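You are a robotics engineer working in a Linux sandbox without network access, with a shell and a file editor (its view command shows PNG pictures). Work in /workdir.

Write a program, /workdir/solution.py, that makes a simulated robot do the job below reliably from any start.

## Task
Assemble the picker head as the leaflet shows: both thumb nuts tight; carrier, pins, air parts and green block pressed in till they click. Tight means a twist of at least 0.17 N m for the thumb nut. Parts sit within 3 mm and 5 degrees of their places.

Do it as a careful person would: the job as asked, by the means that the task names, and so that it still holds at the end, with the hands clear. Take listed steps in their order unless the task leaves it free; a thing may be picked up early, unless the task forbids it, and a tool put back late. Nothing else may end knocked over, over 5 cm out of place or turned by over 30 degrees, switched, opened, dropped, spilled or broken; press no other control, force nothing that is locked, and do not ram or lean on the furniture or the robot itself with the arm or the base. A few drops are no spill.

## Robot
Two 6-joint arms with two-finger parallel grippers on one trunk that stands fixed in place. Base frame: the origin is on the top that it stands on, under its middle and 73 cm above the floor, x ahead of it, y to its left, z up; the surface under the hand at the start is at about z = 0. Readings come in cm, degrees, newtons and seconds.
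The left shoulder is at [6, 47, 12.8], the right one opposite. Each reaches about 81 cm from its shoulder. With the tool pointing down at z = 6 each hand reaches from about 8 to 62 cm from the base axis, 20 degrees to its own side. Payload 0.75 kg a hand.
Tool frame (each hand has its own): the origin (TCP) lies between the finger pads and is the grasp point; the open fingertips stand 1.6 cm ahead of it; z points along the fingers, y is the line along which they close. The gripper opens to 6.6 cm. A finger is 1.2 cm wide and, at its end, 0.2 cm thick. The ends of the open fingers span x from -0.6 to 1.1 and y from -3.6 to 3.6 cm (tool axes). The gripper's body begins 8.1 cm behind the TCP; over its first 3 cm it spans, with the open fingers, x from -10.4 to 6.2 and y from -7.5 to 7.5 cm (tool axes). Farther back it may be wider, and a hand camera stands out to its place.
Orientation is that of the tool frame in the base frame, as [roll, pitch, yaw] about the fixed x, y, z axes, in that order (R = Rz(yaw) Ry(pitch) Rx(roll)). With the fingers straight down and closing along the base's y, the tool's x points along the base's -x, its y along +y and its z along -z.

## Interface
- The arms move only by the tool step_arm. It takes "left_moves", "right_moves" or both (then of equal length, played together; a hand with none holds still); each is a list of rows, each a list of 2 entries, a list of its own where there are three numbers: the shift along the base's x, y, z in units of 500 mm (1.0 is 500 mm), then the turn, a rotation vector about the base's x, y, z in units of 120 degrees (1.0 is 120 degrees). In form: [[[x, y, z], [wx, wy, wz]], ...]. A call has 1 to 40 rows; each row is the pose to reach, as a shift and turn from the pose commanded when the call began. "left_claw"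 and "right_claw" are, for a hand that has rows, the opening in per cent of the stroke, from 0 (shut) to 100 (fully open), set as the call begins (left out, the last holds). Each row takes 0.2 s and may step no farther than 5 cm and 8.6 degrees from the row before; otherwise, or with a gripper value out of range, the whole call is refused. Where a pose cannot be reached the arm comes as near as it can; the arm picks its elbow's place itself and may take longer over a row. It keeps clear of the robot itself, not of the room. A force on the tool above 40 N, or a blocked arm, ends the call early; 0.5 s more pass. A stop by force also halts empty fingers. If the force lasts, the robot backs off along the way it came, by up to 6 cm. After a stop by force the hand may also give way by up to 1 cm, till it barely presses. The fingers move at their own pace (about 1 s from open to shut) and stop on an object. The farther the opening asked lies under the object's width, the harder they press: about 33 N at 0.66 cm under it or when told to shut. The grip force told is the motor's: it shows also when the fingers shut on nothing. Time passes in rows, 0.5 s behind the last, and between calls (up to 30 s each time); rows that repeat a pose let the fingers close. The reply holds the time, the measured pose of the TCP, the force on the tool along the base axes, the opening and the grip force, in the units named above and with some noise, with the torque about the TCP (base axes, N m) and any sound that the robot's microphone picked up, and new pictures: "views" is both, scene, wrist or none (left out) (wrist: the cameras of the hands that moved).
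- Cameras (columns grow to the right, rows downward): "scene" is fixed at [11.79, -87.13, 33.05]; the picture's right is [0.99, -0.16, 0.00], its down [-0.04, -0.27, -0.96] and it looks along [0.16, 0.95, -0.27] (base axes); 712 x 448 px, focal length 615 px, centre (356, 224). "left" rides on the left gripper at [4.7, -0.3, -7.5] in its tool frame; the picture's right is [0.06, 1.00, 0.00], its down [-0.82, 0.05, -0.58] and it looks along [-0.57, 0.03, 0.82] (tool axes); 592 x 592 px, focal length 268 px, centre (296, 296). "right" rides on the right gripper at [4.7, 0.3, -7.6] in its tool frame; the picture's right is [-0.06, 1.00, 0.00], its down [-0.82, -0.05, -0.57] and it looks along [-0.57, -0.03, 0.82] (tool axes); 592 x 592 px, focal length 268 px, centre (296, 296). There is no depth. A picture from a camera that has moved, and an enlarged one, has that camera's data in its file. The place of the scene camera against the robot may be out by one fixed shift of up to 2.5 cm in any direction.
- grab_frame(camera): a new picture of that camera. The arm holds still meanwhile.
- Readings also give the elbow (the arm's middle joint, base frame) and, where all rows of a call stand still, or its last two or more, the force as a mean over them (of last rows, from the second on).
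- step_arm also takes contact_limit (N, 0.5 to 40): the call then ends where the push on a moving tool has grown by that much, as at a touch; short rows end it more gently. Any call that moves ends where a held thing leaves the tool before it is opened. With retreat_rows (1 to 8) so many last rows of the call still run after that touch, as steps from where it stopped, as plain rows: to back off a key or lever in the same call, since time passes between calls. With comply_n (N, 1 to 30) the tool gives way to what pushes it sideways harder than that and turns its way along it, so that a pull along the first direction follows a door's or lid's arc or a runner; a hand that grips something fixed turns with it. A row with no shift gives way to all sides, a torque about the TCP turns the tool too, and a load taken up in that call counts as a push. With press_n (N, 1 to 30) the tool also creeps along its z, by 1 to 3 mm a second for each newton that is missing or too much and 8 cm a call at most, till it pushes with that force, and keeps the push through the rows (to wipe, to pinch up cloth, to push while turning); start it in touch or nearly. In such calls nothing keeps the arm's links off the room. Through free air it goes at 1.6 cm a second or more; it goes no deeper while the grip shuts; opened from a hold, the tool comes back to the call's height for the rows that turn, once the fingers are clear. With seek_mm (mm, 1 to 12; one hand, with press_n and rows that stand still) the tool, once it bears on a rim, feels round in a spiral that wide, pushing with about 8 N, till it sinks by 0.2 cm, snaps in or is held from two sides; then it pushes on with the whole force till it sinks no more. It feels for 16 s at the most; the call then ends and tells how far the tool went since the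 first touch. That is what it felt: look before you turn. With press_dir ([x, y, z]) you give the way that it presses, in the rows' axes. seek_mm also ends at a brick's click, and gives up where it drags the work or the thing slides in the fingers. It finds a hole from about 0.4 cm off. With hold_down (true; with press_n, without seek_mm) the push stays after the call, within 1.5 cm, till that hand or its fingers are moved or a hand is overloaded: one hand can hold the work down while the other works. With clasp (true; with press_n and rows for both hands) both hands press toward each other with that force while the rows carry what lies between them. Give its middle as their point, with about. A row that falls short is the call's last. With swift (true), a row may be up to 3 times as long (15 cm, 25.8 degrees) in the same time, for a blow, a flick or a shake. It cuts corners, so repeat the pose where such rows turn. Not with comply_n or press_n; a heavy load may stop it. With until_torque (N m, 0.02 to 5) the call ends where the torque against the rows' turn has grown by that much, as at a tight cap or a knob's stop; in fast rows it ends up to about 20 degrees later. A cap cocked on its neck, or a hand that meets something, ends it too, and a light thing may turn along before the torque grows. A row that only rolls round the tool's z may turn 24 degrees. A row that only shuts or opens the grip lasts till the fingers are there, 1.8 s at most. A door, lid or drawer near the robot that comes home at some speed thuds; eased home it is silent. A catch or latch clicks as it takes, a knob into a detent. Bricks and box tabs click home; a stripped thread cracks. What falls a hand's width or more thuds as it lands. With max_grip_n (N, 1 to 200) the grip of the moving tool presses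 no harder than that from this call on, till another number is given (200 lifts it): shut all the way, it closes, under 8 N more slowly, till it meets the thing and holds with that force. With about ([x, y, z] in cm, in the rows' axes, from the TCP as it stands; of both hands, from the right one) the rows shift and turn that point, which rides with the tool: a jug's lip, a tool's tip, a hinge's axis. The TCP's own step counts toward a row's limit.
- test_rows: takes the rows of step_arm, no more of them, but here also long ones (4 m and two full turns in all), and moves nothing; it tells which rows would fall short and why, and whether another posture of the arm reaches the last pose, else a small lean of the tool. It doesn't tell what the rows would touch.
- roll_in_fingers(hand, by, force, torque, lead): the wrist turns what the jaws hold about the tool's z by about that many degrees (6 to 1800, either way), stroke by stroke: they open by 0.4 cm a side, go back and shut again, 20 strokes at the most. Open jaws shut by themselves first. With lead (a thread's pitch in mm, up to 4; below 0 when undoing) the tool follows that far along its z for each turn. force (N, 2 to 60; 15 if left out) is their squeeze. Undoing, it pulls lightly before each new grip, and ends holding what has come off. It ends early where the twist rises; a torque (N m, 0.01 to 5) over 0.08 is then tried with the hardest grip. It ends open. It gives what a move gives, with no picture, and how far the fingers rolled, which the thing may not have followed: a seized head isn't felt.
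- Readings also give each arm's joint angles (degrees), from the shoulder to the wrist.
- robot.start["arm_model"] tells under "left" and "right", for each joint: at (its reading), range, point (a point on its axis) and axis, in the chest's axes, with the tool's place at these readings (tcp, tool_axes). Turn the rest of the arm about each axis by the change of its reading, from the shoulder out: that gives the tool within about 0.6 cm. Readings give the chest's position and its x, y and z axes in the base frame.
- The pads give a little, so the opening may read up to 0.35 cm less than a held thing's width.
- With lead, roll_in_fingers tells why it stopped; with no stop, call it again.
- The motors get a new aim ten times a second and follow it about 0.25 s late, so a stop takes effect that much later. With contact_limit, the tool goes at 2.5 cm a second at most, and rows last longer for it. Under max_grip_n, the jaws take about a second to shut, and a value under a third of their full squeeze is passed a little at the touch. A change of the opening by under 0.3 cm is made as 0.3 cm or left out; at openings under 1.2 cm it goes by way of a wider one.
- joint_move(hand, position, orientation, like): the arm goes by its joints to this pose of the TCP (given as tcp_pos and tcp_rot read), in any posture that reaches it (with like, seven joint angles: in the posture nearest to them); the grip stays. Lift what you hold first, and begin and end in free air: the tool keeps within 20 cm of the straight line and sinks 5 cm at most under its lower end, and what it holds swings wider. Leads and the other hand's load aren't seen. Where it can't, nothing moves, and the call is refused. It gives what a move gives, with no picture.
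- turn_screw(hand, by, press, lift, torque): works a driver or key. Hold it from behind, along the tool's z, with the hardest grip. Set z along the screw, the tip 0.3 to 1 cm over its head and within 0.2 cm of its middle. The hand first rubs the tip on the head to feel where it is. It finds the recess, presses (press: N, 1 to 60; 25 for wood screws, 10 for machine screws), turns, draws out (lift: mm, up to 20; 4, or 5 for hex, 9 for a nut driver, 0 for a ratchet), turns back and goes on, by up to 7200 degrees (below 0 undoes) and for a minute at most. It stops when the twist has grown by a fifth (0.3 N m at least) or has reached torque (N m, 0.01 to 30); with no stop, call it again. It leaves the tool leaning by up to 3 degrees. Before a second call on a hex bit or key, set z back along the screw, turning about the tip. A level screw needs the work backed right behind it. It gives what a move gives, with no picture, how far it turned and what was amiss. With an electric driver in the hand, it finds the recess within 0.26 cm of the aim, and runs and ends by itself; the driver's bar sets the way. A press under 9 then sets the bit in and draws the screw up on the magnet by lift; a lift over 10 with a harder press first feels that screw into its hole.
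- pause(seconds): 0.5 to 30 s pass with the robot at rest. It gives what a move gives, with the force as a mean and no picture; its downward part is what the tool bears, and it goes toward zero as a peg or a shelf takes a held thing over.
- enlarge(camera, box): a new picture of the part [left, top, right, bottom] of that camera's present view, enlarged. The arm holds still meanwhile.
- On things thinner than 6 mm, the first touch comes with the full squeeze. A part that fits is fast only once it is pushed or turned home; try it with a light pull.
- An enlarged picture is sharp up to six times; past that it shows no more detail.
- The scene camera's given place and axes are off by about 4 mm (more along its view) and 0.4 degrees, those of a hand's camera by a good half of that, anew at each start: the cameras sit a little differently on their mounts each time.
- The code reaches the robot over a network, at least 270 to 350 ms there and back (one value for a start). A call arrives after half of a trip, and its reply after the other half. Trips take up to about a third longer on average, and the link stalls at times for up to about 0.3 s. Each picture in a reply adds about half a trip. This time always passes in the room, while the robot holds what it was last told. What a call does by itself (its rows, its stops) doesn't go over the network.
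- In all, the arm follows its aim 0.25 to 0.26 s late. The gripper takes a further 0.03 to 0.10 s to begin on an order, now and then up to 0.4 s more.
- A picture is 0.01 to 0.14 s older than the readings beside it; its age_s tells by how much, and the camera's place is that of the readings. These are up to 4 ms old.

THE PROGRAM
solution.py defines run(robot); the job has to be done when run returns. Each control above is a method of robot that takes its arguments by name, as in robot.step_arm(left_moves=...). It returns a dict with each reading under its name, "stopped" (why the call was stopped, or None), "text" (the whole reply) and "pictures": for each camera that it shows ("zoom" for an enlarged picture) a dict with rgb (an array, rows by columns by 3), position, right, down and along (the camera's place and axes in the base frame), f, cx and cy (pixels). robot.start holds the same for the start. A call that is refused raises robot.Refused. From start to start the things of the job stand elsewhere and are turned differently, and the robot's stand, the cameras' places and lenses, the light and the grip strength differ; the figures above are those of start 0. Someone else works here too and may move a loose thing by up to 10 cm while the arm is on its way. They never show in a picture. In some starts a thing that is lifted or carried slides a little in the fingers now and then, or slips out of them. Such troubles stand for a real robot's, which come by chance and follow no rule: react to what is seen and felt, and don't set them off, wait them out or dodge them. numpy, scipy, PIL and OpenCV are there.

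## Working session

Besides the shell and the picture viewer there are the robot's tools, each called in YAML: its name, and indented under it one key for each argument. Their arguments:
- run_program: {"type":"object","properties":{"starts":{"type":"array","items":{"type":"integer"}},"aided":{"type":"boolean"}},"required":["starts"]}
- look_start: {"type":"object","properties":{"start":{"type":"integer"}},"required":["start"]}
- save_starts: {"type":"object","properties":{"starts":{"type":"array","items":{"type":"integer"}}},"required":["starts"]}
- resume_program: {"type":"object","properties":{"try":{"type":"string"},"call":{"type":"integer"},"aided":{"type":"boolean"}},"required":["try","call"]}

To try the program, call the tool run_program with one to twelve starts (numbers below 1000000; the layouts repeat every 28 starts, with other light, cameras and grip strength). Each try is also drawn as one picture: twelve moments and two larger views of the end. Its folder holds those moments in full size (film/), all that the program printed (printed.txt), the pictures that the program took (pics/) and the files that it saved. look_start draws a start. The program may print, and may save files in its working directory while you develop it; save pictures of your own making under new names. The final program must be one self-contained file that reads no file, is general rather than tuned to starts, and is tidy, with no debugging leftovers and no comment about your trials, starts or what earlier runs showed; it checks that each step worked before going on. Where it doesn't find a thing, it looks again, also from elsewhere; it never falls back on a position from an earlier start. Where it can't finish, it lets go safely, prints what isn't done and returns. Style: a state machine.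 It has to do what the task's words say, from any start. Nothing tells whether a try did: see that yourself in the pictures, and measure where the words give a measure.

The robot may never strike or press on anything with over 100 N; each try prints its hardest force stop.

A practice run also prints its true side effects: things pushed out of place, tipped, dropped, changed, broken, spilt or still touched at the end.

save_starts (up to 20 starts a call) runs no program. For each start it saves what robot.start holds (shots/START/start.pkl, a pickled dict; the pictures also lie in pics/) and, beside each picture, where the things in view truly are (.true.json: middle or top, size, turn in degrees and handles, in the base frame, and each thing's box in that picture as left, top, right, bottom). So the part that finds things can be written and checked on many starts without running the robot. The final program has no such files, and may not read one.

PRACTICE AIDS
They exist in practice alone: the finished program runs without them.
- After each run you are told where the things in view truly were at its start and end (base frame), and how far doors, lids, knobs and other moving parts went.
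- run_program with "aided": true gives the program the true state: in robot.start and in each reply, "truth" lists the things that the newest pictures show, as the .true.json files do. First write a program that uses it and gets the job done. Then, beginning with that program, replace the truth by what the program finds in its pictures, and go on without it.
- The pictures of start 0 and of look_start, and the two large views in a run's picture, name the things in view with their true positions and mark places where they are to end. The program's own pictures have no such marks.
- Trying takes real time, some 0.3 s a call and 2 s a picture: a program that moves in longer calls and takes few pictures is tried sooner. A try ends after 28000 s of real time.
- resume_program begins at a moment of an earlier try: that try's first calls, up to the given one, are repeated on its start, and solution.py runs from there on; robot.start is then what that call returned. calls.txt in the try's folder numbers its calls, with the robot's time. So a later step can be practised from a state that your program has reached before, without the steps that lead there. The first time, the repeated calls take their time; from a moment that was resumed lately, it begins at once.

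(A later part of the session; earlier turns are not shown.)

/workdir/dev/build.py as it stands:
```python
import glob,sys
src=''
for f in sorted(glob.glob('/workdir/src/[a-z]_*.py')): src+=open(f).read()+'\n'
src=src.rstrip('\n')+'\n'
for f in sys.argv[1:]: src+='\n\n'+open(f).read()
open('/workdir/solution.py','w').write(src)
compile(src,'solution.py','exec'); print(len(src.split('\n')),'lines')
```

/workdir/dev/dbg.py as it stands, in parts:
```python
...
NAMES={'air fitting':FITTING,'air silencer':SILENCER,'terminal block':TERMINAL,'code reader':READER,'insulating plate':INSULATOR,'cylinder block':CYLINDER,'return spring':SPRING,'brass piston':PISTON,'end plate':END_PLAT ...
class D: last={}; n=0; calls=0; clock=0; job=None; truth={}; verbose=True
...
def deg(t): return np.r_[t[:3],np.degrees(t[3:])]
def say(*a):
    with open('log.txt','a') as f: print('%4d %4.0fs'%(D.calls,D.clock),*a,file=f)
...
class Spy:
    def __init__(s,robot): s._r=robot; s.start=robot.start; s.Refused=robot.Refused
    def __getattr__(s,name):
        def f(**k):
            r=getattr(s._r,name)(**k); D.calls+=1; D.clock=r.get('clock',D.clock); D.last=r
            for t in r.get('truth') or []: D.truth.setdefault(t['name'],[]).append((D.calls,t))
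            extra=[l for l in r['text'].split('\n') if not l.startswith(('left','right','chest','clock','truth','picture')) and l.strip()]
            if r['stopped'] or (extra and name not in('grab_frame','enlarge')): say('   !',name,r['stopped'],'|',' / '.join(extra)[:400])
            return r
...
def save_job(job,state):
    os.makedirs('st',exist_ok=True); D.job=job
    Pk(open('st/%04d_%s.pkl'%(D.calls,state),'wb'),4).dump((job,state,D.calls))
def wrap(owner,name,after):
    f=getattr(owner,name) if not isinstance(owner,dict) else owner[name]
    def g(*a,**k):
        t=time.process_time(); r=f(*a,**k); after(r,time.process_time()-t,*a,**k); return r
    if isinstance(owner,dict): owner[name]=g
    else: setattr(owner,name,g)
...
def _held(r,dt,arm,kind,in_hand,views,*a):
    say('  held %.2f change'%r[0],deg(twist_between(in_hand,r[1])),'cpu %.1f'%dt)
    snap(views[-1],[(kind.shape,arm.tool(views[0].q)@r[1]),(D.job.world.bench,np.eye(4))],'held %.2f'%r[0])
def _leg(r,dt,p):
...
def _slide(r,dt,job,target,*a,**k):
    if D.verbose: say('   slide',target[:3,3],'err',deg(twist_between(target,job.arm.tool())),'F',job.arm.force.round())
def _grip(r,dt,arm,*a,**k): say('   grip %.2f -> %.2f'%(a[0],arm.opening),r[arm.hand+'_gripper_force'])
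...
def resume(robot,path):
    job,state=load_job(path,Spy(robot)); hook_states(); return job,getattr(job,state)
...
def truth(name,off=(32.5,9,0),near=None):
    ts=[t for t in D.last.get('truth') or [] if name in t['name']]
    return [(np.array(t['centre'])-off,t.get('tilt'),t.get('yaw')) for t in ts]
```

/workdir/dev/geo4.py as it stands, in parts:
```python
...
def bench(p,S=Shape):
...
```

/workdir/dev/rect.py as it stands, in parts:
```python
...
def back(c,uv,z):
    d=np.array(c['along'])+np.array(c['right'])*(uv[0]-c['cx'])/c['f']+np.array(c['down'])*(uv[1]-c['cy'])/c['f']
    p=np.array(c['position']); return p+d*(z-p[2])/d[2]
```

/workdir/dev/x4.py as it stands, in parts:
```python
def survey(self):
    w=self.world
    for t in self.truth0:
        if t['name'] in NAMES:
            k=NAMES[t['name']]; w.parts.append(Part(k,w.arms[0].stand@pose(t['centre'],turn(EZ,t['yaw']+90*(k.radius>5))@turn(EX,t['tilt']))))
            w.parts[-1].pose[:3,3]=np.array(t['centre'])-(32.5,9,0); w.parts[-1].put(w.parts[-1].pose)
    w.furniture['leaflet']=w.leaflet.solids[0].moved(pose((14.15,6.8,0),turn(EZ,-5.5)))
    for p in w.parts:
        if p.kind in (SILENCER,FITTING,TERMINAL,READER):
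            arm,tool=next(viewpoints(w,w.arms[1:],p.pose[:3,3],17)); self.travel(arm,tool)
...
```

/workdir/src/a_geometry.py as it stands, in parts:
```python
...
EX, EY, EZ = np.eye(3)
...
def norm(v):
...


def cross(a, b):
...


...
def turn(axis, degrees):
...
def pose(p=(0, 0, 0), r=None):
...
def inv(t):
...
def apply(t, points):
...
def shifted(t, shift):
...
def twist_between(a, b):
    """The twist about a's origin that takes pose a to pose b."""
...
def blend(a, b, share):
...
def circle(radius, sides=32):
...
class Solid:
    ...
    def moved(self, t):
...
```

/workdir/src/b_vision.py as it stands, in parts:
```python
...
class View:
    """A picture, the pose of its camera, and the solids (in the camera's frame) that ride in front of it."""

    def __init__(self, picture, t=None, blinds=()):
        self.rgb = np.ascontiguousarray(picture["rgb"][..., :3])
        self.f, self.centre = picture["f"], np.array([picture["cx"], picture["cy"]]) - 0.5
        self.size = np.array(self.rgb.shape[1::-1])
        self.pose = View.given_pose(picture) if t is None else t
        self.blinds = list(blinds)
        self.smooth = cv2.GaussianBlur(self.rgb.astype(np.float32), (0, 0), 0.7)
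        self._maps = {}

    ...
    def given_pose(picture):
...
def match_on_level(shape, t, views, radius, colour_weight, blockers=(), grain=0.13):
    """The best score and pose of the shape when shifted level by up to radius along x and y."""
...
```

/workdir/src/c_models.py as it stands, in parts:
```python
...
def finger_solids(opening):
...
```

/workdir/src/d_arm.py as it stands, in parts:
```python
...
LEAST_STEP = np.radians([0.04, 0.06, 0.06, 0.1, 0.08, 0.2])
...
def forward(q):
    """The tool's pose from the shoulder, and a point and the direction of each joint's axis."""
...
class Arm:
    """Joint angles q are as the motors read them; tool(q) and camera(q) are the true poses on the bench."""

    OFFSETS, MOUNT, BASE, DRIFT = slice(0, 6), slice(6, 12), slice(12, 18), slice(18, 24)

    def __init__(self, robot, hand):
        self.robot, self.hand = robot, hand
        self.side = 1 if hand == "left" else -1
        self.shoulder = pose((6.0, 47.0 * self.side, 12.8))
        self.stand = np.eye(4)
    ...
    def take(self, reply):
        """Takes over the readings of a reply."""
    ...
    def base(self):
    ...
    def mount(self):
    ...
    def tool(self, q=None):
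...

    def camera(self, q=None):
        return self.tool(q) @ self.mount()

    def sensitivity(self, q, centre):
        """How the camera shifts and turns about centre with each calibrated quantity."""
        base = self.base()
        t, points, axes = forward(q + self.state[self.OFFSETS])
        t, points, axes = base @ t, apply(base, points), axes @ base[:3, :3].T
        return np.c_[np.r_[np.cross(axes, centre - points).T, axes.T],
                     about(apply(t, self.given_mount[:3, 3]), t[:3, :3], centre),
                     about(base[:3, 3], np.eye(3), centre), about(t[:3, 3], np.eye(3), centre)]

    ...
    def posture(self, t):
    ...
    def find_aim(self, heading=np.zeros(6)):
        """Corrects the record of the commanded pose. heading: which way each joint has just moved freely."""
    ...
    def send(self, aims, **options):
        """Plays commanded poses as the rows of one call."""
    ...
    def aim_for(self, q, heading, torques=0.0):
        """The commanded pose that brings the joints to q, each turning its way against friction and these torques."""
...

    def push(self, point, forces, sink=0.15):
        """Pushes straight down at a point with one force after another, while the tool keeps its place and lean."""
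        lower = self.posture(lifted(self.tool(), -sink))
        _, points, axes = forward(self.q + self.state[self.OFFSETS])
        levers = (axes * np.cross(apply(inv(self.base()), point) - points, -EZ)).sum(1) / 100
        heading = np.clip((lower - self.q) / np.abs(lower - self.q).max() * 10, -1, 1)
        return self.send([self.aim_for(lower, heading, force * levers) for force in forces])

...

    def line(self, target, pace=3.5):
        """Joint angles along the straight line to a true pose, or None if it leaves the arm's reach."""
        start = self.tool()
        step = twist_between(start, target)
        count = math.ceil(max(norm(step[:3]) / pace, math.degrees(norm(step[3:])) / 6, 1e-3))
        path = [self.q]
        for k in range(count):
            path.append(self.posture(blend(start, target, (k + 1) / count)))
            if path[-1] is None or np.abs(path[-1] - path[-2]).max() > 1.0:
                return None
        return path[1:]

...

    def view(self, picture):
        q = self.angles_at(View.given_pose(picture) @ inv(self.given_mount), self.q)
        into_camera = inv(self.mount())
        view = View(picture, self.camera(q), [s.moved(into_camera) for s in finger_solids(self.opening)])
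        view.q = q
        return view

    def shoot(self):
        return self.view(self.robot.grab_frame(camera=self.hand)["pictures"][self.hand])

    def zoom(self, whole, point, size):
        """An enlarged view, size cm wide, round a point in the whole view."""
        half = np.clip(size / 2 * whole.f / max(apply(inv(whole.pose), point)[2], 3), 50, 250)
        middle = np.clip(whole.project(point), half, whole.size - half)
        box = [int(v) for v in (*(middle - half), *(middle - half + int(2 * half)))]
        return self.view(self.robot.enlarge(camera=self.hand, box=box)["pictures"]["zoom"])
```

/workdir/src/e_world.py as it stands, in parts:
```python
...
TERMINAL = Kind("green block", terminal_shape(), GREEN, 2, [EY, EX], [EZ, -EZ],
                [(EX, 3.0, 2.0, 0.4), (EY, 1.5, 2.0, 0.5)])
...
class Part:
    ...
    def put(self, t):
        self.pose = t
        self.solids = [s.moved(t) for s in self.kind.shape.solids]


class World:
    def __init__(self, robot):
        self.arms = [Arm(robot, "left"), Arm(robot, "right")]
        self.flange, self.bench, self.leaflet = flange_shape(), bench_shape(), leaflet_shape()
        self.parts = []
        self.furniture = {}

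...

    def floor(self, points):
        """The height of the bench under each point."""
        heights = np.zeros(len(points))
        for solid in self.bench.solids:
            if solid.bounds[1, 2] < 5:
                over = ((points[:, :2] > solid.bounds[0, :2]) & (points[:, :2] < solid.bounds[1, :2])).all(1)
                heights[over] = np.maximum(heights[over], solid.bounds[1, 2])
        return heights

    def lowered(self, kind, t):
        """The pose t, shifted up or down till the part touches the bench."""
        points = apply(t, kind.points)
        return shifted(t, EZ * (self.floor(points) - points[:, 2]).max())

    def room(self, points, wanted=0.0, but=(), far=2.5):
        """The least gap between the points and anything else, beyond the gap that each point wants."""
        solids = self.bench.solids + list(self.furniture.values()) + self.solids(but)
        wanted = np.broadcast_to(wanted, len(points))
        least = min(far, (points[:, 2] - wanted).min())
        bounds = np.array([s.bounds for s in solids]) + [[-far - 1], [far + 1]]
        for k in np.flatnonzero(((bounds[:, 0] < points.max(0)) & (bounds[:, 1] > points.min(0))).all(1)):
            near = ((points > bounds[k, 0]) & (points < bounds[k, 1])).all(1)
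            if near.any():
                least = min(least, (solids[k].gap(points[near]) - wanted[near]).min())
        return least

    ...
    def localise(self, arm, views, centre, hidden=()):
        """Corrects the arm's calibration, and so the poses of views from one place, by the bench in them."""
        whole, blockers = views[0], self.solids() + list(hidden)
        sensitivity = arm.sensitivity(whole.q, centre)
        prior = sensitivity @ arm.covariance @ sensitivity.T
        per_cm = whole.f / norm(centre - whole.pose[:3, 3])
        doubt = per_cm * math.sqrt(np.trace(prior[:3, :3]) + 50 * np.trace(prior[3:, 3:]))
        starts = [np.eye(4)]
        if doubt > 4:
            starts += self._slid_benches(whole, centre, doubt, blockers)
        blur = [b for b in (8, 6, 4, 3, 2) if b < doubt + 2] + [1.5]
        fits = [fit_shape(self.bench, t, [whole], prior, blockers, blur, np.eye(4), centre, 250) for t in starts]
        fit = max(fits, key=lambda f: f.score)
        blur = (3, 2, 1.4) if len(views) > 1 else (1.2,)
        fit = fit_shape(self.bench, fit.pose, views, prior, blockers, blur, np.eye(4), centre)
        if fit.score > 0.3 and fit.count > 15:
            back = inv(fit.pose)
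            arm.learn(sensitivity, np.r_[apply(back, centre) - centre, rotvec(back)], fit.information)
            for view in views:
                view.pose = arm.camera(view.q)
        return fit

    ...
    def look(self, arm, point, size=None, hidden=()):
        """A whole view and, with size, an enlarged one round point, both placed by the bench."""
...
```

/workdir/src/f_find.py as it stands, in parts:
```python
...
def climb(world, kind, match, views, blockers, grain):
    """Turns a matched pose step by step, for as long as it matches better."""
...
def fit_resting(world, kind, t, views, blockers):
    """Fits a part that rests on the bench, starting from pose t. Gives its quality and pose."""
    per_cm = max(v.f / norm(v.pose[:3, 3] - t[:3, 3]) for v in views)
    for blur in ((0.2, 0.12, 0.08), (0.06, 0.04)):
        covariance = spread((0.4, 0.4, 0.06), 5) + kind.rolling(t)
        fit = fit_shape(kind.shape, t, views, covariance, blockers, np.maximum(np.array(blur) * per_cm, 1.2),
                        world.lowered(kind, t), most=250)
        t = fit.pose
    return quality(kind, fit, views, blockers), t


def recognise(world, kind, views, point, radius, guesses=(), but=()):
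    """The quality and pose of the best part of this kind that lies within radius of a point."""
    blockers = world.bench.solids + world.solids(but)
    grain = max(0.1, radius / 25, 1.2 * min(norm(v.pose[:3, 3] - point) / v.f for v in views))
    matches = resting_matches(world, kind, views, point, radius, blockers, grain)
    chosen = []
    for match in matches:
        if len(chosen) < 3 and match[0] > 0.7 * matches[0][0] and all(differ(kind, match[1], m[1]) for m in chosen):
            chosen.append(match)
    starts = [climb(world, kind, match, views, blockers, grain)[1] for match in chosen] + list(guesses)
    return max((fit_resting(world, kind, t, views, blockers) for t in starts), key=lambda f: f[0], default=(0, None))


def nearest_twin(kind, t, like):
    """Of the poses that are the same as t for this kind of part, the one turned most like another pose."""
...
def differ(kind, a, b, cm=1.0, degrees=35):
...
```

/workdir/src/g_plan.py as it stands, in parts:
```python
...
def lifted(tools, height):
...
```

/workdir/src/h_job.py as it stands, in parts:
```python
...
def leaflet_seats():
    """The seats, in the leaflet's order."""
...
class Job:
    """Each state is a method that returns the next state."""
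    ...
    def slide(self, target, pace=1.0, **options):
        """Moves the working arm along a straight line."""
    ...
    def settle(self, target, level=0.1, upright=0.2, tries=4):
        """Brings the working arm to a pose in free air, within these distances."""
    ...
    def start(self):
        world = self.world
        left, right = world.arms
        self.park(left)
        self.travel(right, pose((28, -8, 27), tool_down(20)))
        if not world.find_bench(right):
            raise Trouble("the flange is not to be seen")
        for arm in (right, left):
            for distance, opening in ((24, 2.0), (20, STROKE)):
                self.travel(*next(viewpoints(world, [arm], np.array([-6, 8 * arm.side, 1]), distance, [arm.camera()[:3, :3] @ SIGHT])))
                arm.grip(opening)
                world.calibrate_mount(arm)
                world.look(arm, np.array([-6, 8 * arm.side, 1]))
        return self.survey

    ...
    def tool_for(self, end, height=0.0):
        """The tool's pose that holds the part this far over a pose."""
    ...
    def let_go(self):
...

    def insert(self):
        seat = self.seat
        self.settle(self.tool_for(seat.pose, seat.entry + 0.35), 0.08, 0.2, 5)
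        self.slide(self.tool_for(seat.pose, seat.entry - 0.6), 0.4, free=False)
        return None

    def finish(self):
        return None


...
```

```bash
cd /workdir && cat > dev/ed.py <<'E'
def sub(f,a,b,n=1):
    f='/workdir/'+f if not f.startswith('/') else f
    s=open(f).read(); assert s.count(a)>=1,(f,a); open(f,'w').write(s.replace(a,b) if n==0 else s.replace(a,b,n))
def between(f,a,b,new):
    f='/workdir/'+f
    s=open(f).read(); i=s.index(a); j=s.index(b,i+1) if b else len(s); open(f,'w').write(s[:i]+new+s[j:])
E
python - <<'E'
from dev.ed import *
between('src/d_arm.py','    def view(self, picture):','    def zoom(','''    def view(self, reply, name):
        if self.hand + "_tcp_pos" in reply:
            self.take(reply)
        into_camera = inv(self.mount())
        return View(reply["pictures"][name], self.camera(), [s.moved(into_camera) for s in finger_solids(self.opening)])

    def shoot(self):
        return self.view(self.robot.grab_frame(camera=self.hand), self.hand)

''')
sub('src/d_arm.py','''box=box)["pictures"]["zoom"])''','''box=box), "zoom")''')
sub('src/d_arm.py','''    def camera(self, q=None):
        return self.tool(q) @ self.mount()

    def sensitivity(self, q, centre):''','''    def camera(self):
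        return self.tool() @ self.mount()

    def sensitivity(self, centre):''')
sub('src/d_arm.py','''        t, points, axes = forward(q + self.state[self.OFFSETS])
        t, points, axes = base''','''        t, points, axes = forward(self.q + self.state[self.OFFSETS])
        t, points, axes = base''')
sub('src/d_arm.py','tool(q) and camera(q) are','tool() and camera() are')
sub('src/e_world.py','arm.sensitivity(whole.q, centre)','arm.sensitivity(centre)')
sub('src/e_world.py','arm.camera(view.q)','arm.camera()')
sub('src/f_find.py','arm.tool(views[0].q)','arm.tool()')
sub('dev/dbg.py','arm.tool(views[0].q)','arm.tool()')
sub('src/b_vision.py','''    def __init__(self, picture, t=None, blinds=()):''','''    def __init__(self, picture, t, blinds=()):''')
sub('src/b_vision.py','''        self.pose = View.given_pose(picture) if t is None else t
''','''        self.pose = t
''')
# row subdivision moves into a helper
between('src/d_arm.py','    def push(self','    def line(','''    def play(self, aims, rest, stride=4.9, **options):
        """Goes through commanded poses, in as many rows and calls as that takes, and rests on the last."""
        rows = [self.aim]
        for aim in aims:
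            step = twist_between(rows[-1], aim)
            count = math.ceil(max(norm(step[:3]) / stride, math.degrees(norm(step[3:])) / 8.4, 1e-3))
            rows += [blend(rows[-1], aim, (k + 1) / count) for k in range(count)]
        rows = rows[1:] + rows[-1:] * rest
        for first in range(0, len(rows), 40):
            reply = self.send(rows[first:first + 40], **options)
            if reply["stopped"]:
                break
        return reply

    def follow(self, path, pace=3.5, rest=2, free=True, **options):
        """Moves through joint angles. Each joint's aim runs ahead of it by as much as its friction holds it back."""
        aims, q, before = [], self.q, self.q
        for goal in path:
            heading = np.sign(goal - q) * (np.abs(goal - q) > LEAST_STEP)
            q = np.where(heading != 0, goal, q)
            aims.append(self.aim_for(q, heading))
        reply = self.play(aims, rest, min(1.35 * pace + 1, 4.9), **options)
        if not reply["stopped"]:
            self.find_aim(heading * (np.abs(self.q - before) > np.radians(0.2)) * free)
        return reply

    def push(self, point, force, sink=0.15):
        """Pushes straight down at a point, leading each joint so that the tool keeps its place and lean."""
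        lower = self.posture(lifted(self.tool(), -sink))
        _, points, axes = forward(self.q + self.state[self.OFFSETS])
        levers = (axes * np.cross(apply(inv(self.base()), point) - points, -EZ)).sum(1) / 100
        heading = np.clip((lower - self.q) / np.abs(lower - self.q).max() * 10, -1, 1)
        return self.play([self.aim_for(lower, heading, force * levers)], 2, 0.8)

    def relax(self):
        """Takes all push off the tool where it stands."""
        return self.play([self.aim_for(self.q, np.zeros(6))], 1, 1.5)

''')
between('src/h_job.py','    def insert(self):','    def finish(','''    def miss(self):
        """How far the held part is from its seat, as a twist."""
        t = self.arm.tool() @ self.in_hand
        return twist_between(nearest_twin(self.part.kind, self.seat.pose, t), t)

    def insert(self):
        seat = self.seat
        self.settle(self.tool_for(seat.pose, seat.entry + 0.35), 0.08, 0.2, 5)
        self.slide(self.tool_for(seat.pose, seat.entry - 0.5), 0.4, free=False)
        if seat.fastening == "click":
            return self.press
        self.slide(self.tool_for(seat.pose, seat.drop - 0.1), 0.6, free=False)
        return self.release

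    def press(self):
        for force in range(2, 22, 2):
            reply = self.arm.push(self.seat.pose[:3, 3], force)
            if reply["stopped"] or "heard" in reply["text"]:
                break
        self.arm.relax()
        return self.release

    def release(self):
        self.let_go()
        return self.verify

    def verify(self):
        part, seat = self.part, self.seat
        views = self.world.look(self.arm, seat.pose[:3, 3], 2 * part.kind.radius + 3)
        part.put(nearest_twin(part.kind, seat.pose, part.pose))
        part.mounted, seat.part = True, part
        return self.choose

''')
E
cat >> dev/dbg.py <<'E'
def true_of(job):
    n=[k for k,v in NAMES.items() if v is job.part.kind][0]; c=job.part.pose[:3,3] if job.in_hand is None else (job.arm.tool()@job.in_hand)[:3,3]
    ts=sorted(truth(n,D.off),key=lambda t:norm(t[0]-c))
    return ('TRUE-est %s tilt %s yaw %s'%(ts[0][0]-c,ts[0][1],ts[0][2])) if ts else ''
D.off=(32.5,9,0)
def _push(r,dt,arm,*a,**k): say('   push',a[1:],'miss',deg(D.job.miss()),'F',arm.force.round(1),'T',arm.torque,true_of(D.job))
wrap(Arm,'push',_push); wrap(Arm,'relax',_push)
wrap(Job,'look_at_held',lambda r,dt,job,*a: say('     miss',deg(job.miss()),true_of(job)))
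wrap(Job,'verify',lambda r,dt,job,*a: say('     verify',true_of(job)))
E
sed -i "s/    if D.verbose: say('   slide',target\[:3,3\],'err',deg(twist_between(target,job.arm.tool())),'F',job.arm.force.round())/    if D.verbose: say('   slide',target[:3,3],'err',deg(twist_between(target,job.arm.tool())),'F',job.arm.force.round(),true_of(job) if job.part else '')/" dev/dbg.py
sed -i "s/if r\['stopped'\] or (extra and/if name in('grab_frame','enlarge') and D.calls<9: say(list(r))\n            if r['stopped'] or (extra and/" dev/dbg.py
cat >> dev/x4.py <<'E'
_choose=Job.choose
def choose(self):
    r=_choose(self)
    return None if self.seat.kind is TERMINAL else r
Job.choose=choose
E
python dev/build.py dev/dbg.py dev/x4.py; cat > dev/lg.sh <<'E'
#!/bin/bash
# usage: lg.sh [from-call] [grep -v pattern] [dir]
d=${3:-$(ls -d /workdir/runs/* | tail -1)}
awk -v c=${1:-0} '$1>=c' $d/log.txt | grep -v -E "${2:-xxxx}" | sed -E 's/ +/ /g; s/\[ /[/g; s/ \]/]/g' | cut -c1-220
E
chmod +x dev/lg.sh
```

```text
1886 lines
```

run_program:
  starts: [1]
  aided: true

```text
start 1: the program ran to its end; ended at 187 s after 95 calls; force stops 0; side effects: none; picture: runs/017_start1/film.png
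truly, at the start (base frame, cm): insulating plate middle [37.8, 30.5, 2.0], turned -90.0 degrees; cylinder block middle [21.0, 30.5, 3.1], turned -90.0 degrees; return spring middle [7.3, 3.4, 1.1], turned 7.0 degrees; brass piston middle [18.1, 7.3, 3.5], turned 90.0 degrees; end plate middle [29.4, 30.5, 2.0], turned -90.0 degrees; code reader middle [47.2, -19.6, 1.2], turned 3.0 degrees; thumb nut middle [13.1, 20.8, 0.8], turned 100.0 degrees; thumb nut middle [16.5, -13.6, 1.6], turned -24.0 degrees; pin carrier middle [25.4, -13.8, 2.0], turned -65.0 degrees; gripper pin middle [38.5, -8.0, 3.6], turned -90.0 degrees; gripper pin middle [38.5, -11.0, 3.6], turned -90.0 degrees; gripper pin middle [38.5, -14.0, 3.6], turned -90.0 degrees; gripper pin middle [38.5, -17.0, 3.6], turned -90.0 degrees; air fitting middle [22.1, -20.9, 1.5], turned 137.0 degrees; air silencer middle [18.4, -21.6, 1.5], turned -160.0 degrees; terminal block middle [14.3, -2.6, 1.1], turned 180.0 degrees
truly, at the end (base frame, cm): insulating plate middle [37.8, 30.5, 2.0], turned -90.0 degrees; cylinder block middle [21.0, 30.5, 3.1], turned -90.0 degrees; return spring middle [7.3, 3.4, 1.1], turned 7.0 degrees; brass piston middle [18.1, 7.3, 3.5], turned 90.0 degrees; end plate middle [29.4, 30.5, 2.0], turned -90.0 degrees; code reader middle [47.2, -19.6, 1.2], turned 3.0 degrees; thumb nut middle [13.1, 20.8, 0.8], turned 100.0 degrees; pin carrier middle [25.4, -13.8, 2.0], turned -65.0 degrees; gripper pin middle [38.5, -8.0, 3.6], turned -90.0 degrees; gripper pin middle [38.5, -11.0, 3.6], turned -90.0 degrees; gripper pin middle [38.5, -14.0, 3.6], turned -90.0 degrees; gripper pin middle [38.5, -17.0, 3.6], turned -90.0 degrees; air fitting middle [28.9, 16.8, 3.5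], turned 123.0 degrees; air silencer middle [28.9, 1.2, 3.5], turned 65.0 degrees; terminal block middle [14.3, -2.6, 1.1], turned 180.0 degrees; head flange middle [32.5, 9.0, 5.5], turned -90.0 degrees
```

```bash
cd /workdir && dev/lg.sh 0 'PLAN|grip [0-9.]+ -> [0-9.]+ 0'
```

```text
 0 0s START 
 3 6s ['stopped', 'text', 'taken', 'truth', 'pictures']
 6 11s ['stopped', 'text', 'taken', 'truth', 'pictures']
 7 11s ['stopped', 'text', '4.42 times; it has an f, cx and cy of its own', 'truth', 'pictures']
 8 11s ['stopped', 'text', 'taken', 'truth', 'pictures']
 8 11s localise 0.79 n 336 corr [-0.82 0.87 -0.42 -1.69 -2. 0.56]
 13 18s localise 0.78 n 480 corr [0.03 -0.05 0.05 0.03 -0.11 -0.06]
 19 30s localise 0.78 n 346 corr [-0.87 0.45 -0.12 0.6 -2.11 -1.59]
 24 40s localise 0.83 n 425 corr [0.04 -0.07 0.02 0.21 -0.03 0.02]
 24 40s SURVEY 
 28 53s localise 0.77 n 309 corr [-0.07 -0.01 -0.13 -0.03 0.21 0.02]
 28 53s recognise code reader 0.81 [14.59 -28.61 1.23] z[0.98 -0.17 0.08] x[0.17 0.99 0.02] cpu 1.0
 31 58s localise 0.86 n 407 corr [-0. -0.07 -0. -0.06 -0.13 -0.1]
 31 58s recognise air fitting 0.84 [-10.44 -29.94 1.55] z[0.68 0.74 -0.02] x[-0.74 0.68 -0.] cpu 0.5
 34 62s localise 0.84 n 440 corr [-0.02 -0.02 -0.07 -0.13 -0.05 -0.06]
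 34 62s recognise air silencer 0.85 [-14.1 -30.57 1.53] z[-0.34 0.94 -0.02] x[-0.92 -0.33 -0.19] cpu 0.6
 37 67s localise 0.73 n 375 corr [-0.04 -0. -0.13 -0.13 0.05 0.04]
 37 67s recognise green block 0.75 [-18.13 -11.65 1.29] z[0.77 -0.62 0.16] x[0.6 0.79 0.16] cpu 0.6
 37 67s CHOOSE 
 37 67s leg air silencer left cost 2.5 legs 1 pick [-14.56 -29.27 2.62] z[0.24 -0.68 -0.69] x[-0.23 0.65 -0.72] open 2.8 place [-4.68 -7.51 4.83] z[0.68 -0.18 -0.71] x[0.68 -0.18 0.71] costs [0.88 1.62] cpu 0.0
 37 67s APPROACH air silencer
 41 80s localise 0.75 n 319 corr [0.06 -0.06 0.03 -0.11 -0.1 0.01]
 41 80s recognise air silencer 0.83 [-14.1 -30.57 1.53] z[-0.34 0.94 -0.03] x[-0.92 -0.34 -0.2] cpu 0.7
 41 80s leg air silencer left cost 2.6 legs 1 pick [-14.57 -29.27 2.61] z[0.25 -0.69 -0.68] x[-0.23 0.64 -0.73] open 2.8 place [-4.68 -7.51 4.83] z[0.68 -0.18 -0.71] x[0.68 -0.18 0.71] costs [0.95 1.62] cpu 0.0
 41 80s GRASP air silencer
 43 86s slide [-14.57 -29.27 4.61] err [-0.05 0.1 -0.09 0.29 -0.27 -0.35] F [1. -6. 5.] TRUE-est [-0. -0.03 -0.03] tilt 92 yaw -160.0
 44 88s slide [-14.57 -29.27 3.31] err [-0.04 0.05 -0.04 0.14 -0.37 -0.36] F [1. -4. 5.] TRUE-est [-0. -0.03 -0.03] tilt 92 yaw -160.0
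 45 89s slide [-14.57 -29.27 2.61] err [0.04 -0.01 0.08 -0.16 -0.16 0.11] F [0. 2. 4.] TRUE-est [-0. -0.03 -0.03] tilt 92 yaw -160.0
 46 91s grip 0.00 -> 1.16 32.9
 47 93s slide [-14.51 -29.29 6.63] err [0.08 -0.15 0.03 -0.15 -0.03 0.38] F [-0. 3. -8.] TRUE-est [0.06 0. -0.16] tilt 92 yaw -159.0
 47 93s CARRY air silencer
 49 104s ALIGN air silencer
 50 106s slide [-4.7 -7.5 6.51] err [-0.11 -0.19 -0.11 -0.1 0.36 -0.13] F [1. -4. 5.] TRUE-est [0.02 -0. -0.18] tilt 0 yaw 65.0
 51 107s slide [-4.7 -7.5 6.51] err [0.01 -0.03 0.09 -0.14 -0.14 0.04] F [3. -13. -4.] TRUE-est [-0.01 0.03 -0.19] tilt 0 yaw 65.0
 53 107s localise 0.86 n 488 corr [-0.07 0.07 0.02 0.08 -0.05 -0.16]
 53 107s held 0.80 change [-0.04 0.01 0.11 33.9 -0.93 -33.41] cpu 0.4
 53 107s miss [-0.02 0.02 1.73 0.31 0.78 0.] TRUE-est [0.02 -0.02 -0.11] tilt 0 yaw 65.0
 53 107s INSERT air silencer
 54 111s slide [-4.77 -7.48 6.14] err [-0.13 -0. 0.02 0.15 -0.14 -0.19] F [1. -4. 4.] TRUE-est [0.03 0. -0.07] tilt 1 yaw 65.0
 55 112s slide [-4.77 -7.48 6.14] err [0.02 -0.01 -0.06 -0.19 0.26 -0.12] F [-2. 5. -3.] TRUE-est [0.09 0.02 -0.08] tilt 1 yaw 65.0
 56 114s slide [-4.77 -7.48 5.29] err [-0.02 0.02 0.35 0.05 -0.27 -0.39] F [-2. -2. 8.] TRUE-est [0.02 -0.01 -0.05] tilt 1 yaw 65.0
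 56 114s PRESS air silencer
 57 116s push (2,) miss [-0.04 0.08 0.47 0.07 -0.15 -0.] F [-1. -2.2 8.] T [0.15 -0.14 0.12] TRUE-est [0.04 0.02 -0.05] tilt 1 yaw 65.0
 58 117s push (4,) miss [-0.05 0.07 0.21 -0.14 -0.08 0.] F [2.8 -7. 7.8] T [0.09 -0.14 0.19] TRUE-est [0.05 0.03 -0.09] tilt 1 yaw 65.0
 59 119s ! step_arm None | heard: snap
 59 119s push (6,) miss [-0.02 0.05 0.11 -0.27 -0.04 0.] F [-0.1 -3.4 15.7] T [0.18 -0.16 0.42] TRUE-est [0.02 -0.05 -0.09] tilt 1 yaw 65.0
 60 120s push () miss [-0.03 0.04 0.11 -0.41 -0. -0.] F [-1.1 5.4 -2.7] T [0.05 -0.05 -0.06] TRUE-est [0.03 -0.04 -0.09] tilt 1 yaw 65.0
 60 120s RELEASE air silencer
 62 124s slide [-4.79 -7.45 10.5] err [0.05 -0.39 0.39 -0.81 0.14 0.03] F [-1. 2. -8.] TRUE-est [0.03 -0.04 -0.09] tilt 0 yaw 65.0
 62 124s VERIFY air silencer
 64 124s localise 0.82 n 516 corr [0.02 -0.02 0.03 -0.06 -0.04 -0.07]
 64 124s verify TRUE-est [-0. 0. 0.02] tilt 0 yaw 65.0
 64 124s CHOOSE air silencer
 64 124s leg air fitting right cost 3.2 legs 1 pick [-9.27 -28.67 2.43] z[-0.35 -0.38 -0.86] x[-0.58 -0.63 0.52] open 2.9 place [-4.39 7.34 5.14] z[0.75 0.43 -0.5] x[-0.43 -0.25 -0.87] costs [0.3 2.87] cpu 0.1
 64 124s APPROACH air fitting
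 68 137s localise 0.84 n 440 corr [0.04 0. -0.01 0.04 -0.1 -0.08]
 68 137s recognise air fitting 0.85 [-10.47 -29.95 1.49] z[0.68 0.74 -0.02] x[-0.74 0.68 -0.] cpu 1.0
 68 137s leg air fitting right cost 3.3 legs 1 pick [-9.3 -28.67 2.37] z[-0.35 -0.38 -0.86] x[-0.58 -0.63 0.52] open 2.9 place [-4.39 7.34 5.14] z[0.75 0.43 -0.5] x[-0.43 -0.25 -0.87] costs [0.47 2.87] cpu 0.1
 68 137s GRASP air fitting
 70 143s slide [-9.3 -28.67 4.37] err [-0.03 -0.07 0.06 -0.16 0.04 0.17] F [1. 1. 4.] TRUE-est [0.07 0.05 0.01] tilt 90 yaw 137.0
 71 144s slide [-9.3 -28.67 3.07] err [-0. -0.02 0.07 -0.15 -0.25 -0.09] F [2. 2. 4.] TRUE-est [0.07 0.05 0.01] tilt 90 yaw 137.0
 72 146s slide [-9.3 -28.67 2.37] err [-0.09 -0.07 0.08 0.16 -0.03 0.05] F [1. 2. 6.] TRUE-est [0.07 0.05 0.01] tilt 90 yaw 137.0
 73 148s grip 0.00 -> 1.30 33.0
 74 150s slide [-9.28 -28.87 6.44] err [0.08 0.19 0.11 0.37 -0.18 0.04] F [-0. -1. -7.] TRUE-est [0.09 0.03 0.02] tilt 89 yaw 136.0
 74 150s CARRY air fitting
 75 157s ALIGN air fitting
 76 159s slide [-4.45 7.31 6.73] err [0.05 0.11 0.15 0.49 0.38 -0.13] F [-1. 1. -6.] TRUE-est [-0.24 -0.12 -0.19] tilt 2 yaw 123.0
 78 159s localise 0.76 n 480 corr [-0.16 -0.03 -0.14 0.12 -0.07 0.03]
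 78 159s held 0.80 change [0.03 0. -0.15 -2.88 -1.93 -1.58] cpu 0.4
 78 159s miss [-0.25 0.02 1.77 1.68 -1.3 -0.] TRUE-est [0.05 0.08 -0.] tilt 2 yaw 123.0
 79 162s slide [-4.28 7.41 6.71] err [0.09 -0.17 -0.05 -0.23 -0.01 -0.03] F [-3. -14. 2.] TRUE-est [0.1 -0.02 -0.1] tilt 1 yaw 123.0
 81 162s localise 0.82 n 456 corr [0.01 -0.03 -0.06 -0.05 -0.01 -0.03]
 81 162s held 0.80 change [0.01 -0. -0.02 -50.81 -0.42 -31.74] cpu 0.5
 81 162s miss [0.1 -0.22 1.61 -0.09 -0.25 0.] TRUE-est [0.1 0.02 -0.04] tilt 1 yaw 123.0
 81 162s INSERT air fitting
 82 166s slide [-4.26 7.42 6.26] err [-0.15 0.02 -0.25 -0.32 -0.27 -0.2] F [-2. -19. 2.] TRUE-est [0.04 0.09 -0.06] tilt 1 yaw 123.0
 83 167s slide [-4.26 7.42 6.26] err [0.14 -0.01 -0.33 -0.38 0.17 -0.06] F [2. 13. -6.] TRUE-est [0.06 0.02 -0.07] tilt 1 yaw 123.0
 84 169s slide [-4.26 7.42 6.26] err [0.09 0. -0.1 -0.14 0.07 0.] F [4. 22. -5.] TRUE-est [0.02 0. -0.] tilt 1 yaw 123.0
 85 170s slide [-4.26 7.42 6.26] err [0.01 -0.01 -0.08 -0.14 0.07 0.] F [4. 22. -5.] TRUE-est [-0. 0.01 -0.02] tilt 1 yaw 123.0
 86 172s slide [-4.26 7.42 5.41] err [-0.05 -0.05 -0.27 -0.01 -0.16 0.18] F [0. 4. 4.] TRUE-est [0.05 0.05 0.01] tilt 1 yaw 123.0
 86 172s PRESS air fitting
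 87 174s push (2,) miss [-0.05 -0.04 0.15 0.14 -0.31 -0.] F [-0.2 1.6 8.9] T [-0.17 -0.07 -0.3] TRUE-est [0.05 0.04 0.02] tilt 1 yaw 123.0
 88 176s push (4,) miss [-0.06 -0.02 0.13 0.22 -0.59 -0.] F [0.5 4.5 13.1] T [0.25 -0.23 0.29] TRUE-est [0.06 0.02 0.04] tilt 0 yaw 124.0
 89 178s push (6,) miss [-0.07 -0.04 0.13 0.56 -0.75 -0.] F [2.4 13.8 16.4] T [0.03 -0.15 -0.21] TRUE-est [0.07 0.04 0.04] tilt 0 yaw 123.0
 90 179s ! step_arm None | heard: snap
 90 179s push (8,) miss [-0.11 -0.01 0.04 0.93 -0.99 -0.] F [3. 16.6 19.7] T [-0.21 -0.1 -0.48] TRUE-est [0.11 0.01 0.03] tilt 0 yaw 124.0
 91 181s push () miss [-0.07 -0.03 0.06 0.98 -0.97 0.] F [0.4 -8.1 -1.4] T [-0.02 0. 0.25] TRUE-est [0.07 0.03 0.01] tilt 0 yaw 123.0
 91 181s RELEASE air fitting
 93 186s slide [-4.45 7.41 10.56] err [0.05 0.24 0.21 0.21 0.32 -0.31] F [0. 1. -7.] TRUE-est [0.07 0.03 0.01] tilt 0 yaw 123.0
 93 186s VERIFY air fitting
 95 186s localise 0.71 n 606 corr [-0.04 -0. 0.01 0.08 0.08 0.05]
 95 186s verify TRUE-est [-0. 0. 0.07] tilt 0 yaw 123.0
 95 186s CHOOSE air fitting
```

```bash
cd /workdir && python - <<'E'
from dev.ed import *
sub('src/d_arm.py','''    def view(self, reply, name):
        if self.hand + "_tcp_pos" in reply:
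            self.take(reply)
        into_camera = inv(self.mount())
        return View(reply["pictures"][name], self.camera()''','''    def view(self, picture):
        into_camera = inv(self.mount())
        return View(picture, self.camera()''')
sub('src/d_arm.py','''grab_frame(camera=self.hand), self.hand)''','''grab_frame(camera=self.hand)["pictures"][self.hand])''')
sub('src/d_arm.py','''box=box), "zoom")''','''box=box)["pictures"]["zoom"])''')
sub('dev/dbg.py',"if name in('grab_frame','enlarge') and D.calls<9: say(list(r))\n            ","")
between('src/e_world.py','    def floor(self','    def room(','''    def floor(self, points):
        """The height of the bench under each point."""
        flat = points[..., None, :2]
        over = ((flat > self.steps[:, 0, :2]) & (flat < self.steps[:, 1, :2])).all(-1)
        return (over * self.steps[:, 1, 2]).max(-1)

    def lowered(self, kind, t):
        """The pose t, shifted up or down till the part touches the bench."""
        points = apply(t, kind.points)
        return shifted(t, EZ * (self.floor(points) - points[:, 2]).max())

    def settled(self, kind, t):
        """The pose t, tipped over the bench's steps till the part's middle lies lowest."""
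        axes, t = np.c_[circle(1, 8), np.zeros(8)], self.lowered(kind, t)
        for degrees in (8, 8, 8, 8, 4, 4, 4, 2, 2, 1):
            trials = [self.lowered(kind, pose(t[:3, 3], turn(axis, degrees) @ t[:3, :3])) for axis in axes]
            t = min([t] + trials, key=lambda u: u[2, 3] + 0.004 * (u is not t))
        return t

''')
sub('src/e_world.py','''        self.parts = []
''','''        self.steps = np.array([s.bounds for s in self.bench.solids if s.bounds[1, 2] < 5])
        self.parts = []
''')
sub('src/f_find.py','''    starts = [climb(world, kind, match, views, blockers, grain)[1] for match in chosen] + list(guesses)
''','''    starts = list(guesses)
    for match in chosen:
        tipped = world.settled(kind, match[1])
        if differ(kind, tipped, match[1], 0.1, 4):
            starts.append(match_on_level(kind.shape, tipped, views, 0.6, 0.25, blockers, grain)[1])
        starts.append(climb(world, kind, match, views, blockers, grain)[1])
''')
sub('src/f_find.py','''    for blur in ((0.2, 0.12, 0.08), (0.06, 0.04)):''','''    for blur in ((0.2, 0.12), (0.1, 0.07), (0.05, 0.04)):''')
E
cat > dev/x5.py <<'E'
import sys
def run(robot):
    job,state=resume(robot,SNAP)
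    w=job.world; w.steps=np.array([s.bounds for s in w.bench.solids if s.bounds[1, 2] < 5])
    fresh=leaflet_seats()
    for a,b in zip(job.seats,fresh):
        p=a.part; a.__dict__.update(b.__dict__); a.part=p
    D.last=robot.start
    while state:
        state=state()
        if state and STOP(job,state.__name__): save_job(job,state.__name__); break
E
cat > dev/go.sh <<'E'
#!/bin/bash
# usage: go.sh snapshot stop-expression [extra file]
cd /workdir; f=$(ls runs/$1); echo "SNAP='/workdir/$f'; STOP=lambda job,state: $2" > dev/_cfg.py
python dev/build.py dev/dbg.py dev/_cfg.py dev/x5.py $3
E
chmod +x dev/go.sh; ls runs/017_start1/st | tail -3; dev/go.sh 017_start1/st/0095_choose.pkl "job.seat.kind is INSULATOR"
```

```text
0086_press.pkl
0093_verify.pkl
0095_choose.pkl
1886 lines
```

resume_program:
  try: "017_start1"
  call: 95
  aided: true

```text
start 1: the program ran to its end; ended at 345 s after 73 calls; force stops 0; side effects: none; picture: runs/018_start1/film.png
truly, at the start (base frame, cm): insulating plate middle [37.8, 30.5, 2.0], turned -90.0 degrees; cylinder block middle [21.0, 30.5, 3.1], turned -90.0 degrees; return spring middle [7.3, 3.4, 1.1], turned 7.0 degrees; brass piston middle [18.1, 7.3, 3.5], turned 90.0 degrees; end plate middle [29.4, 30.5, 2.0], turned -90.0 degrees; code reader middle [47.2, -19.6, 1.2], turned 3.0 degrees; thumb nut middle [13.1, 20.8, 0.8], turned 100.0 degrees; thumb nut middle [16.5, -13.6, 1.6], turned -24.0 degrees; pin carrier middle [25.4, -13.8, 2.0], turned -65.0 degrees; gripper pin middle [38.5, -8.0, 3.6], turned -90.0 degrees; gripper pin middle [38.5, -11.0, 3.6], turned -90.0 degrees; gripper pin middle [38.5, -14.0, 3.6], turned -90.0 degrees; gripper pin middle [38.5, -17.0, 3.6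], turned -90.0 degrees; air fitting middle [22.1, -20.9, 1.5], turned 137.0 degrees; air silencer middle [18.4, -21.6, 1.5], turned -160.0 degrees; terminal block middle [14.3, -2.6, 1.1], turned 180.0 degrees
truly, at the end (base frame, cm): insulating plate middle [37.8, 30.5, 2.0], turned -90.0 degrees; cylinder block middle [21.0, 30.5, 3.1], turned -90.0 degrees; return spring middle [7.3, 3.4, 1.1], turned 7.0 degrees; brass piston middle [18.1, 7.3, 3.5], turned 90.0 degrees; end plate middle [29.4, 30.5, 2.0], turned -90.0 degrees; code reader middle [35.1, 17.2, 4.0], turned 90.0 degrees; thumb nut middle [13.1, 20.8, 0.8], turned 100.0 degrees; thumb nut middle [16.5, -13.6, 1.6], turned -24.0 degrees; pin carrier middle [25.4, -13.8, 2.0], turned -65.0 degrees; gripper pin middle [38.5, -8.0, 3.6], turned -90.0 degrees; gripper pin middle [38.5, -11.0, 3.6], turned -90.0 degrees; gripper pin middle [38.5, -14.0, 3.6], turned -90.0 degrees; gripper pin middle [38.5, -17.0, 3.6], turned -90.0 degrees; air fitting middle [28.9, 16.8, 3.5], turned 123.0 degrees; air silencer middle [28.9, 1.2, 3.5], turned 65.0 degrees; terminal block middle [35.1, 0.9, 3.3], turned -90.0 degrees
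```

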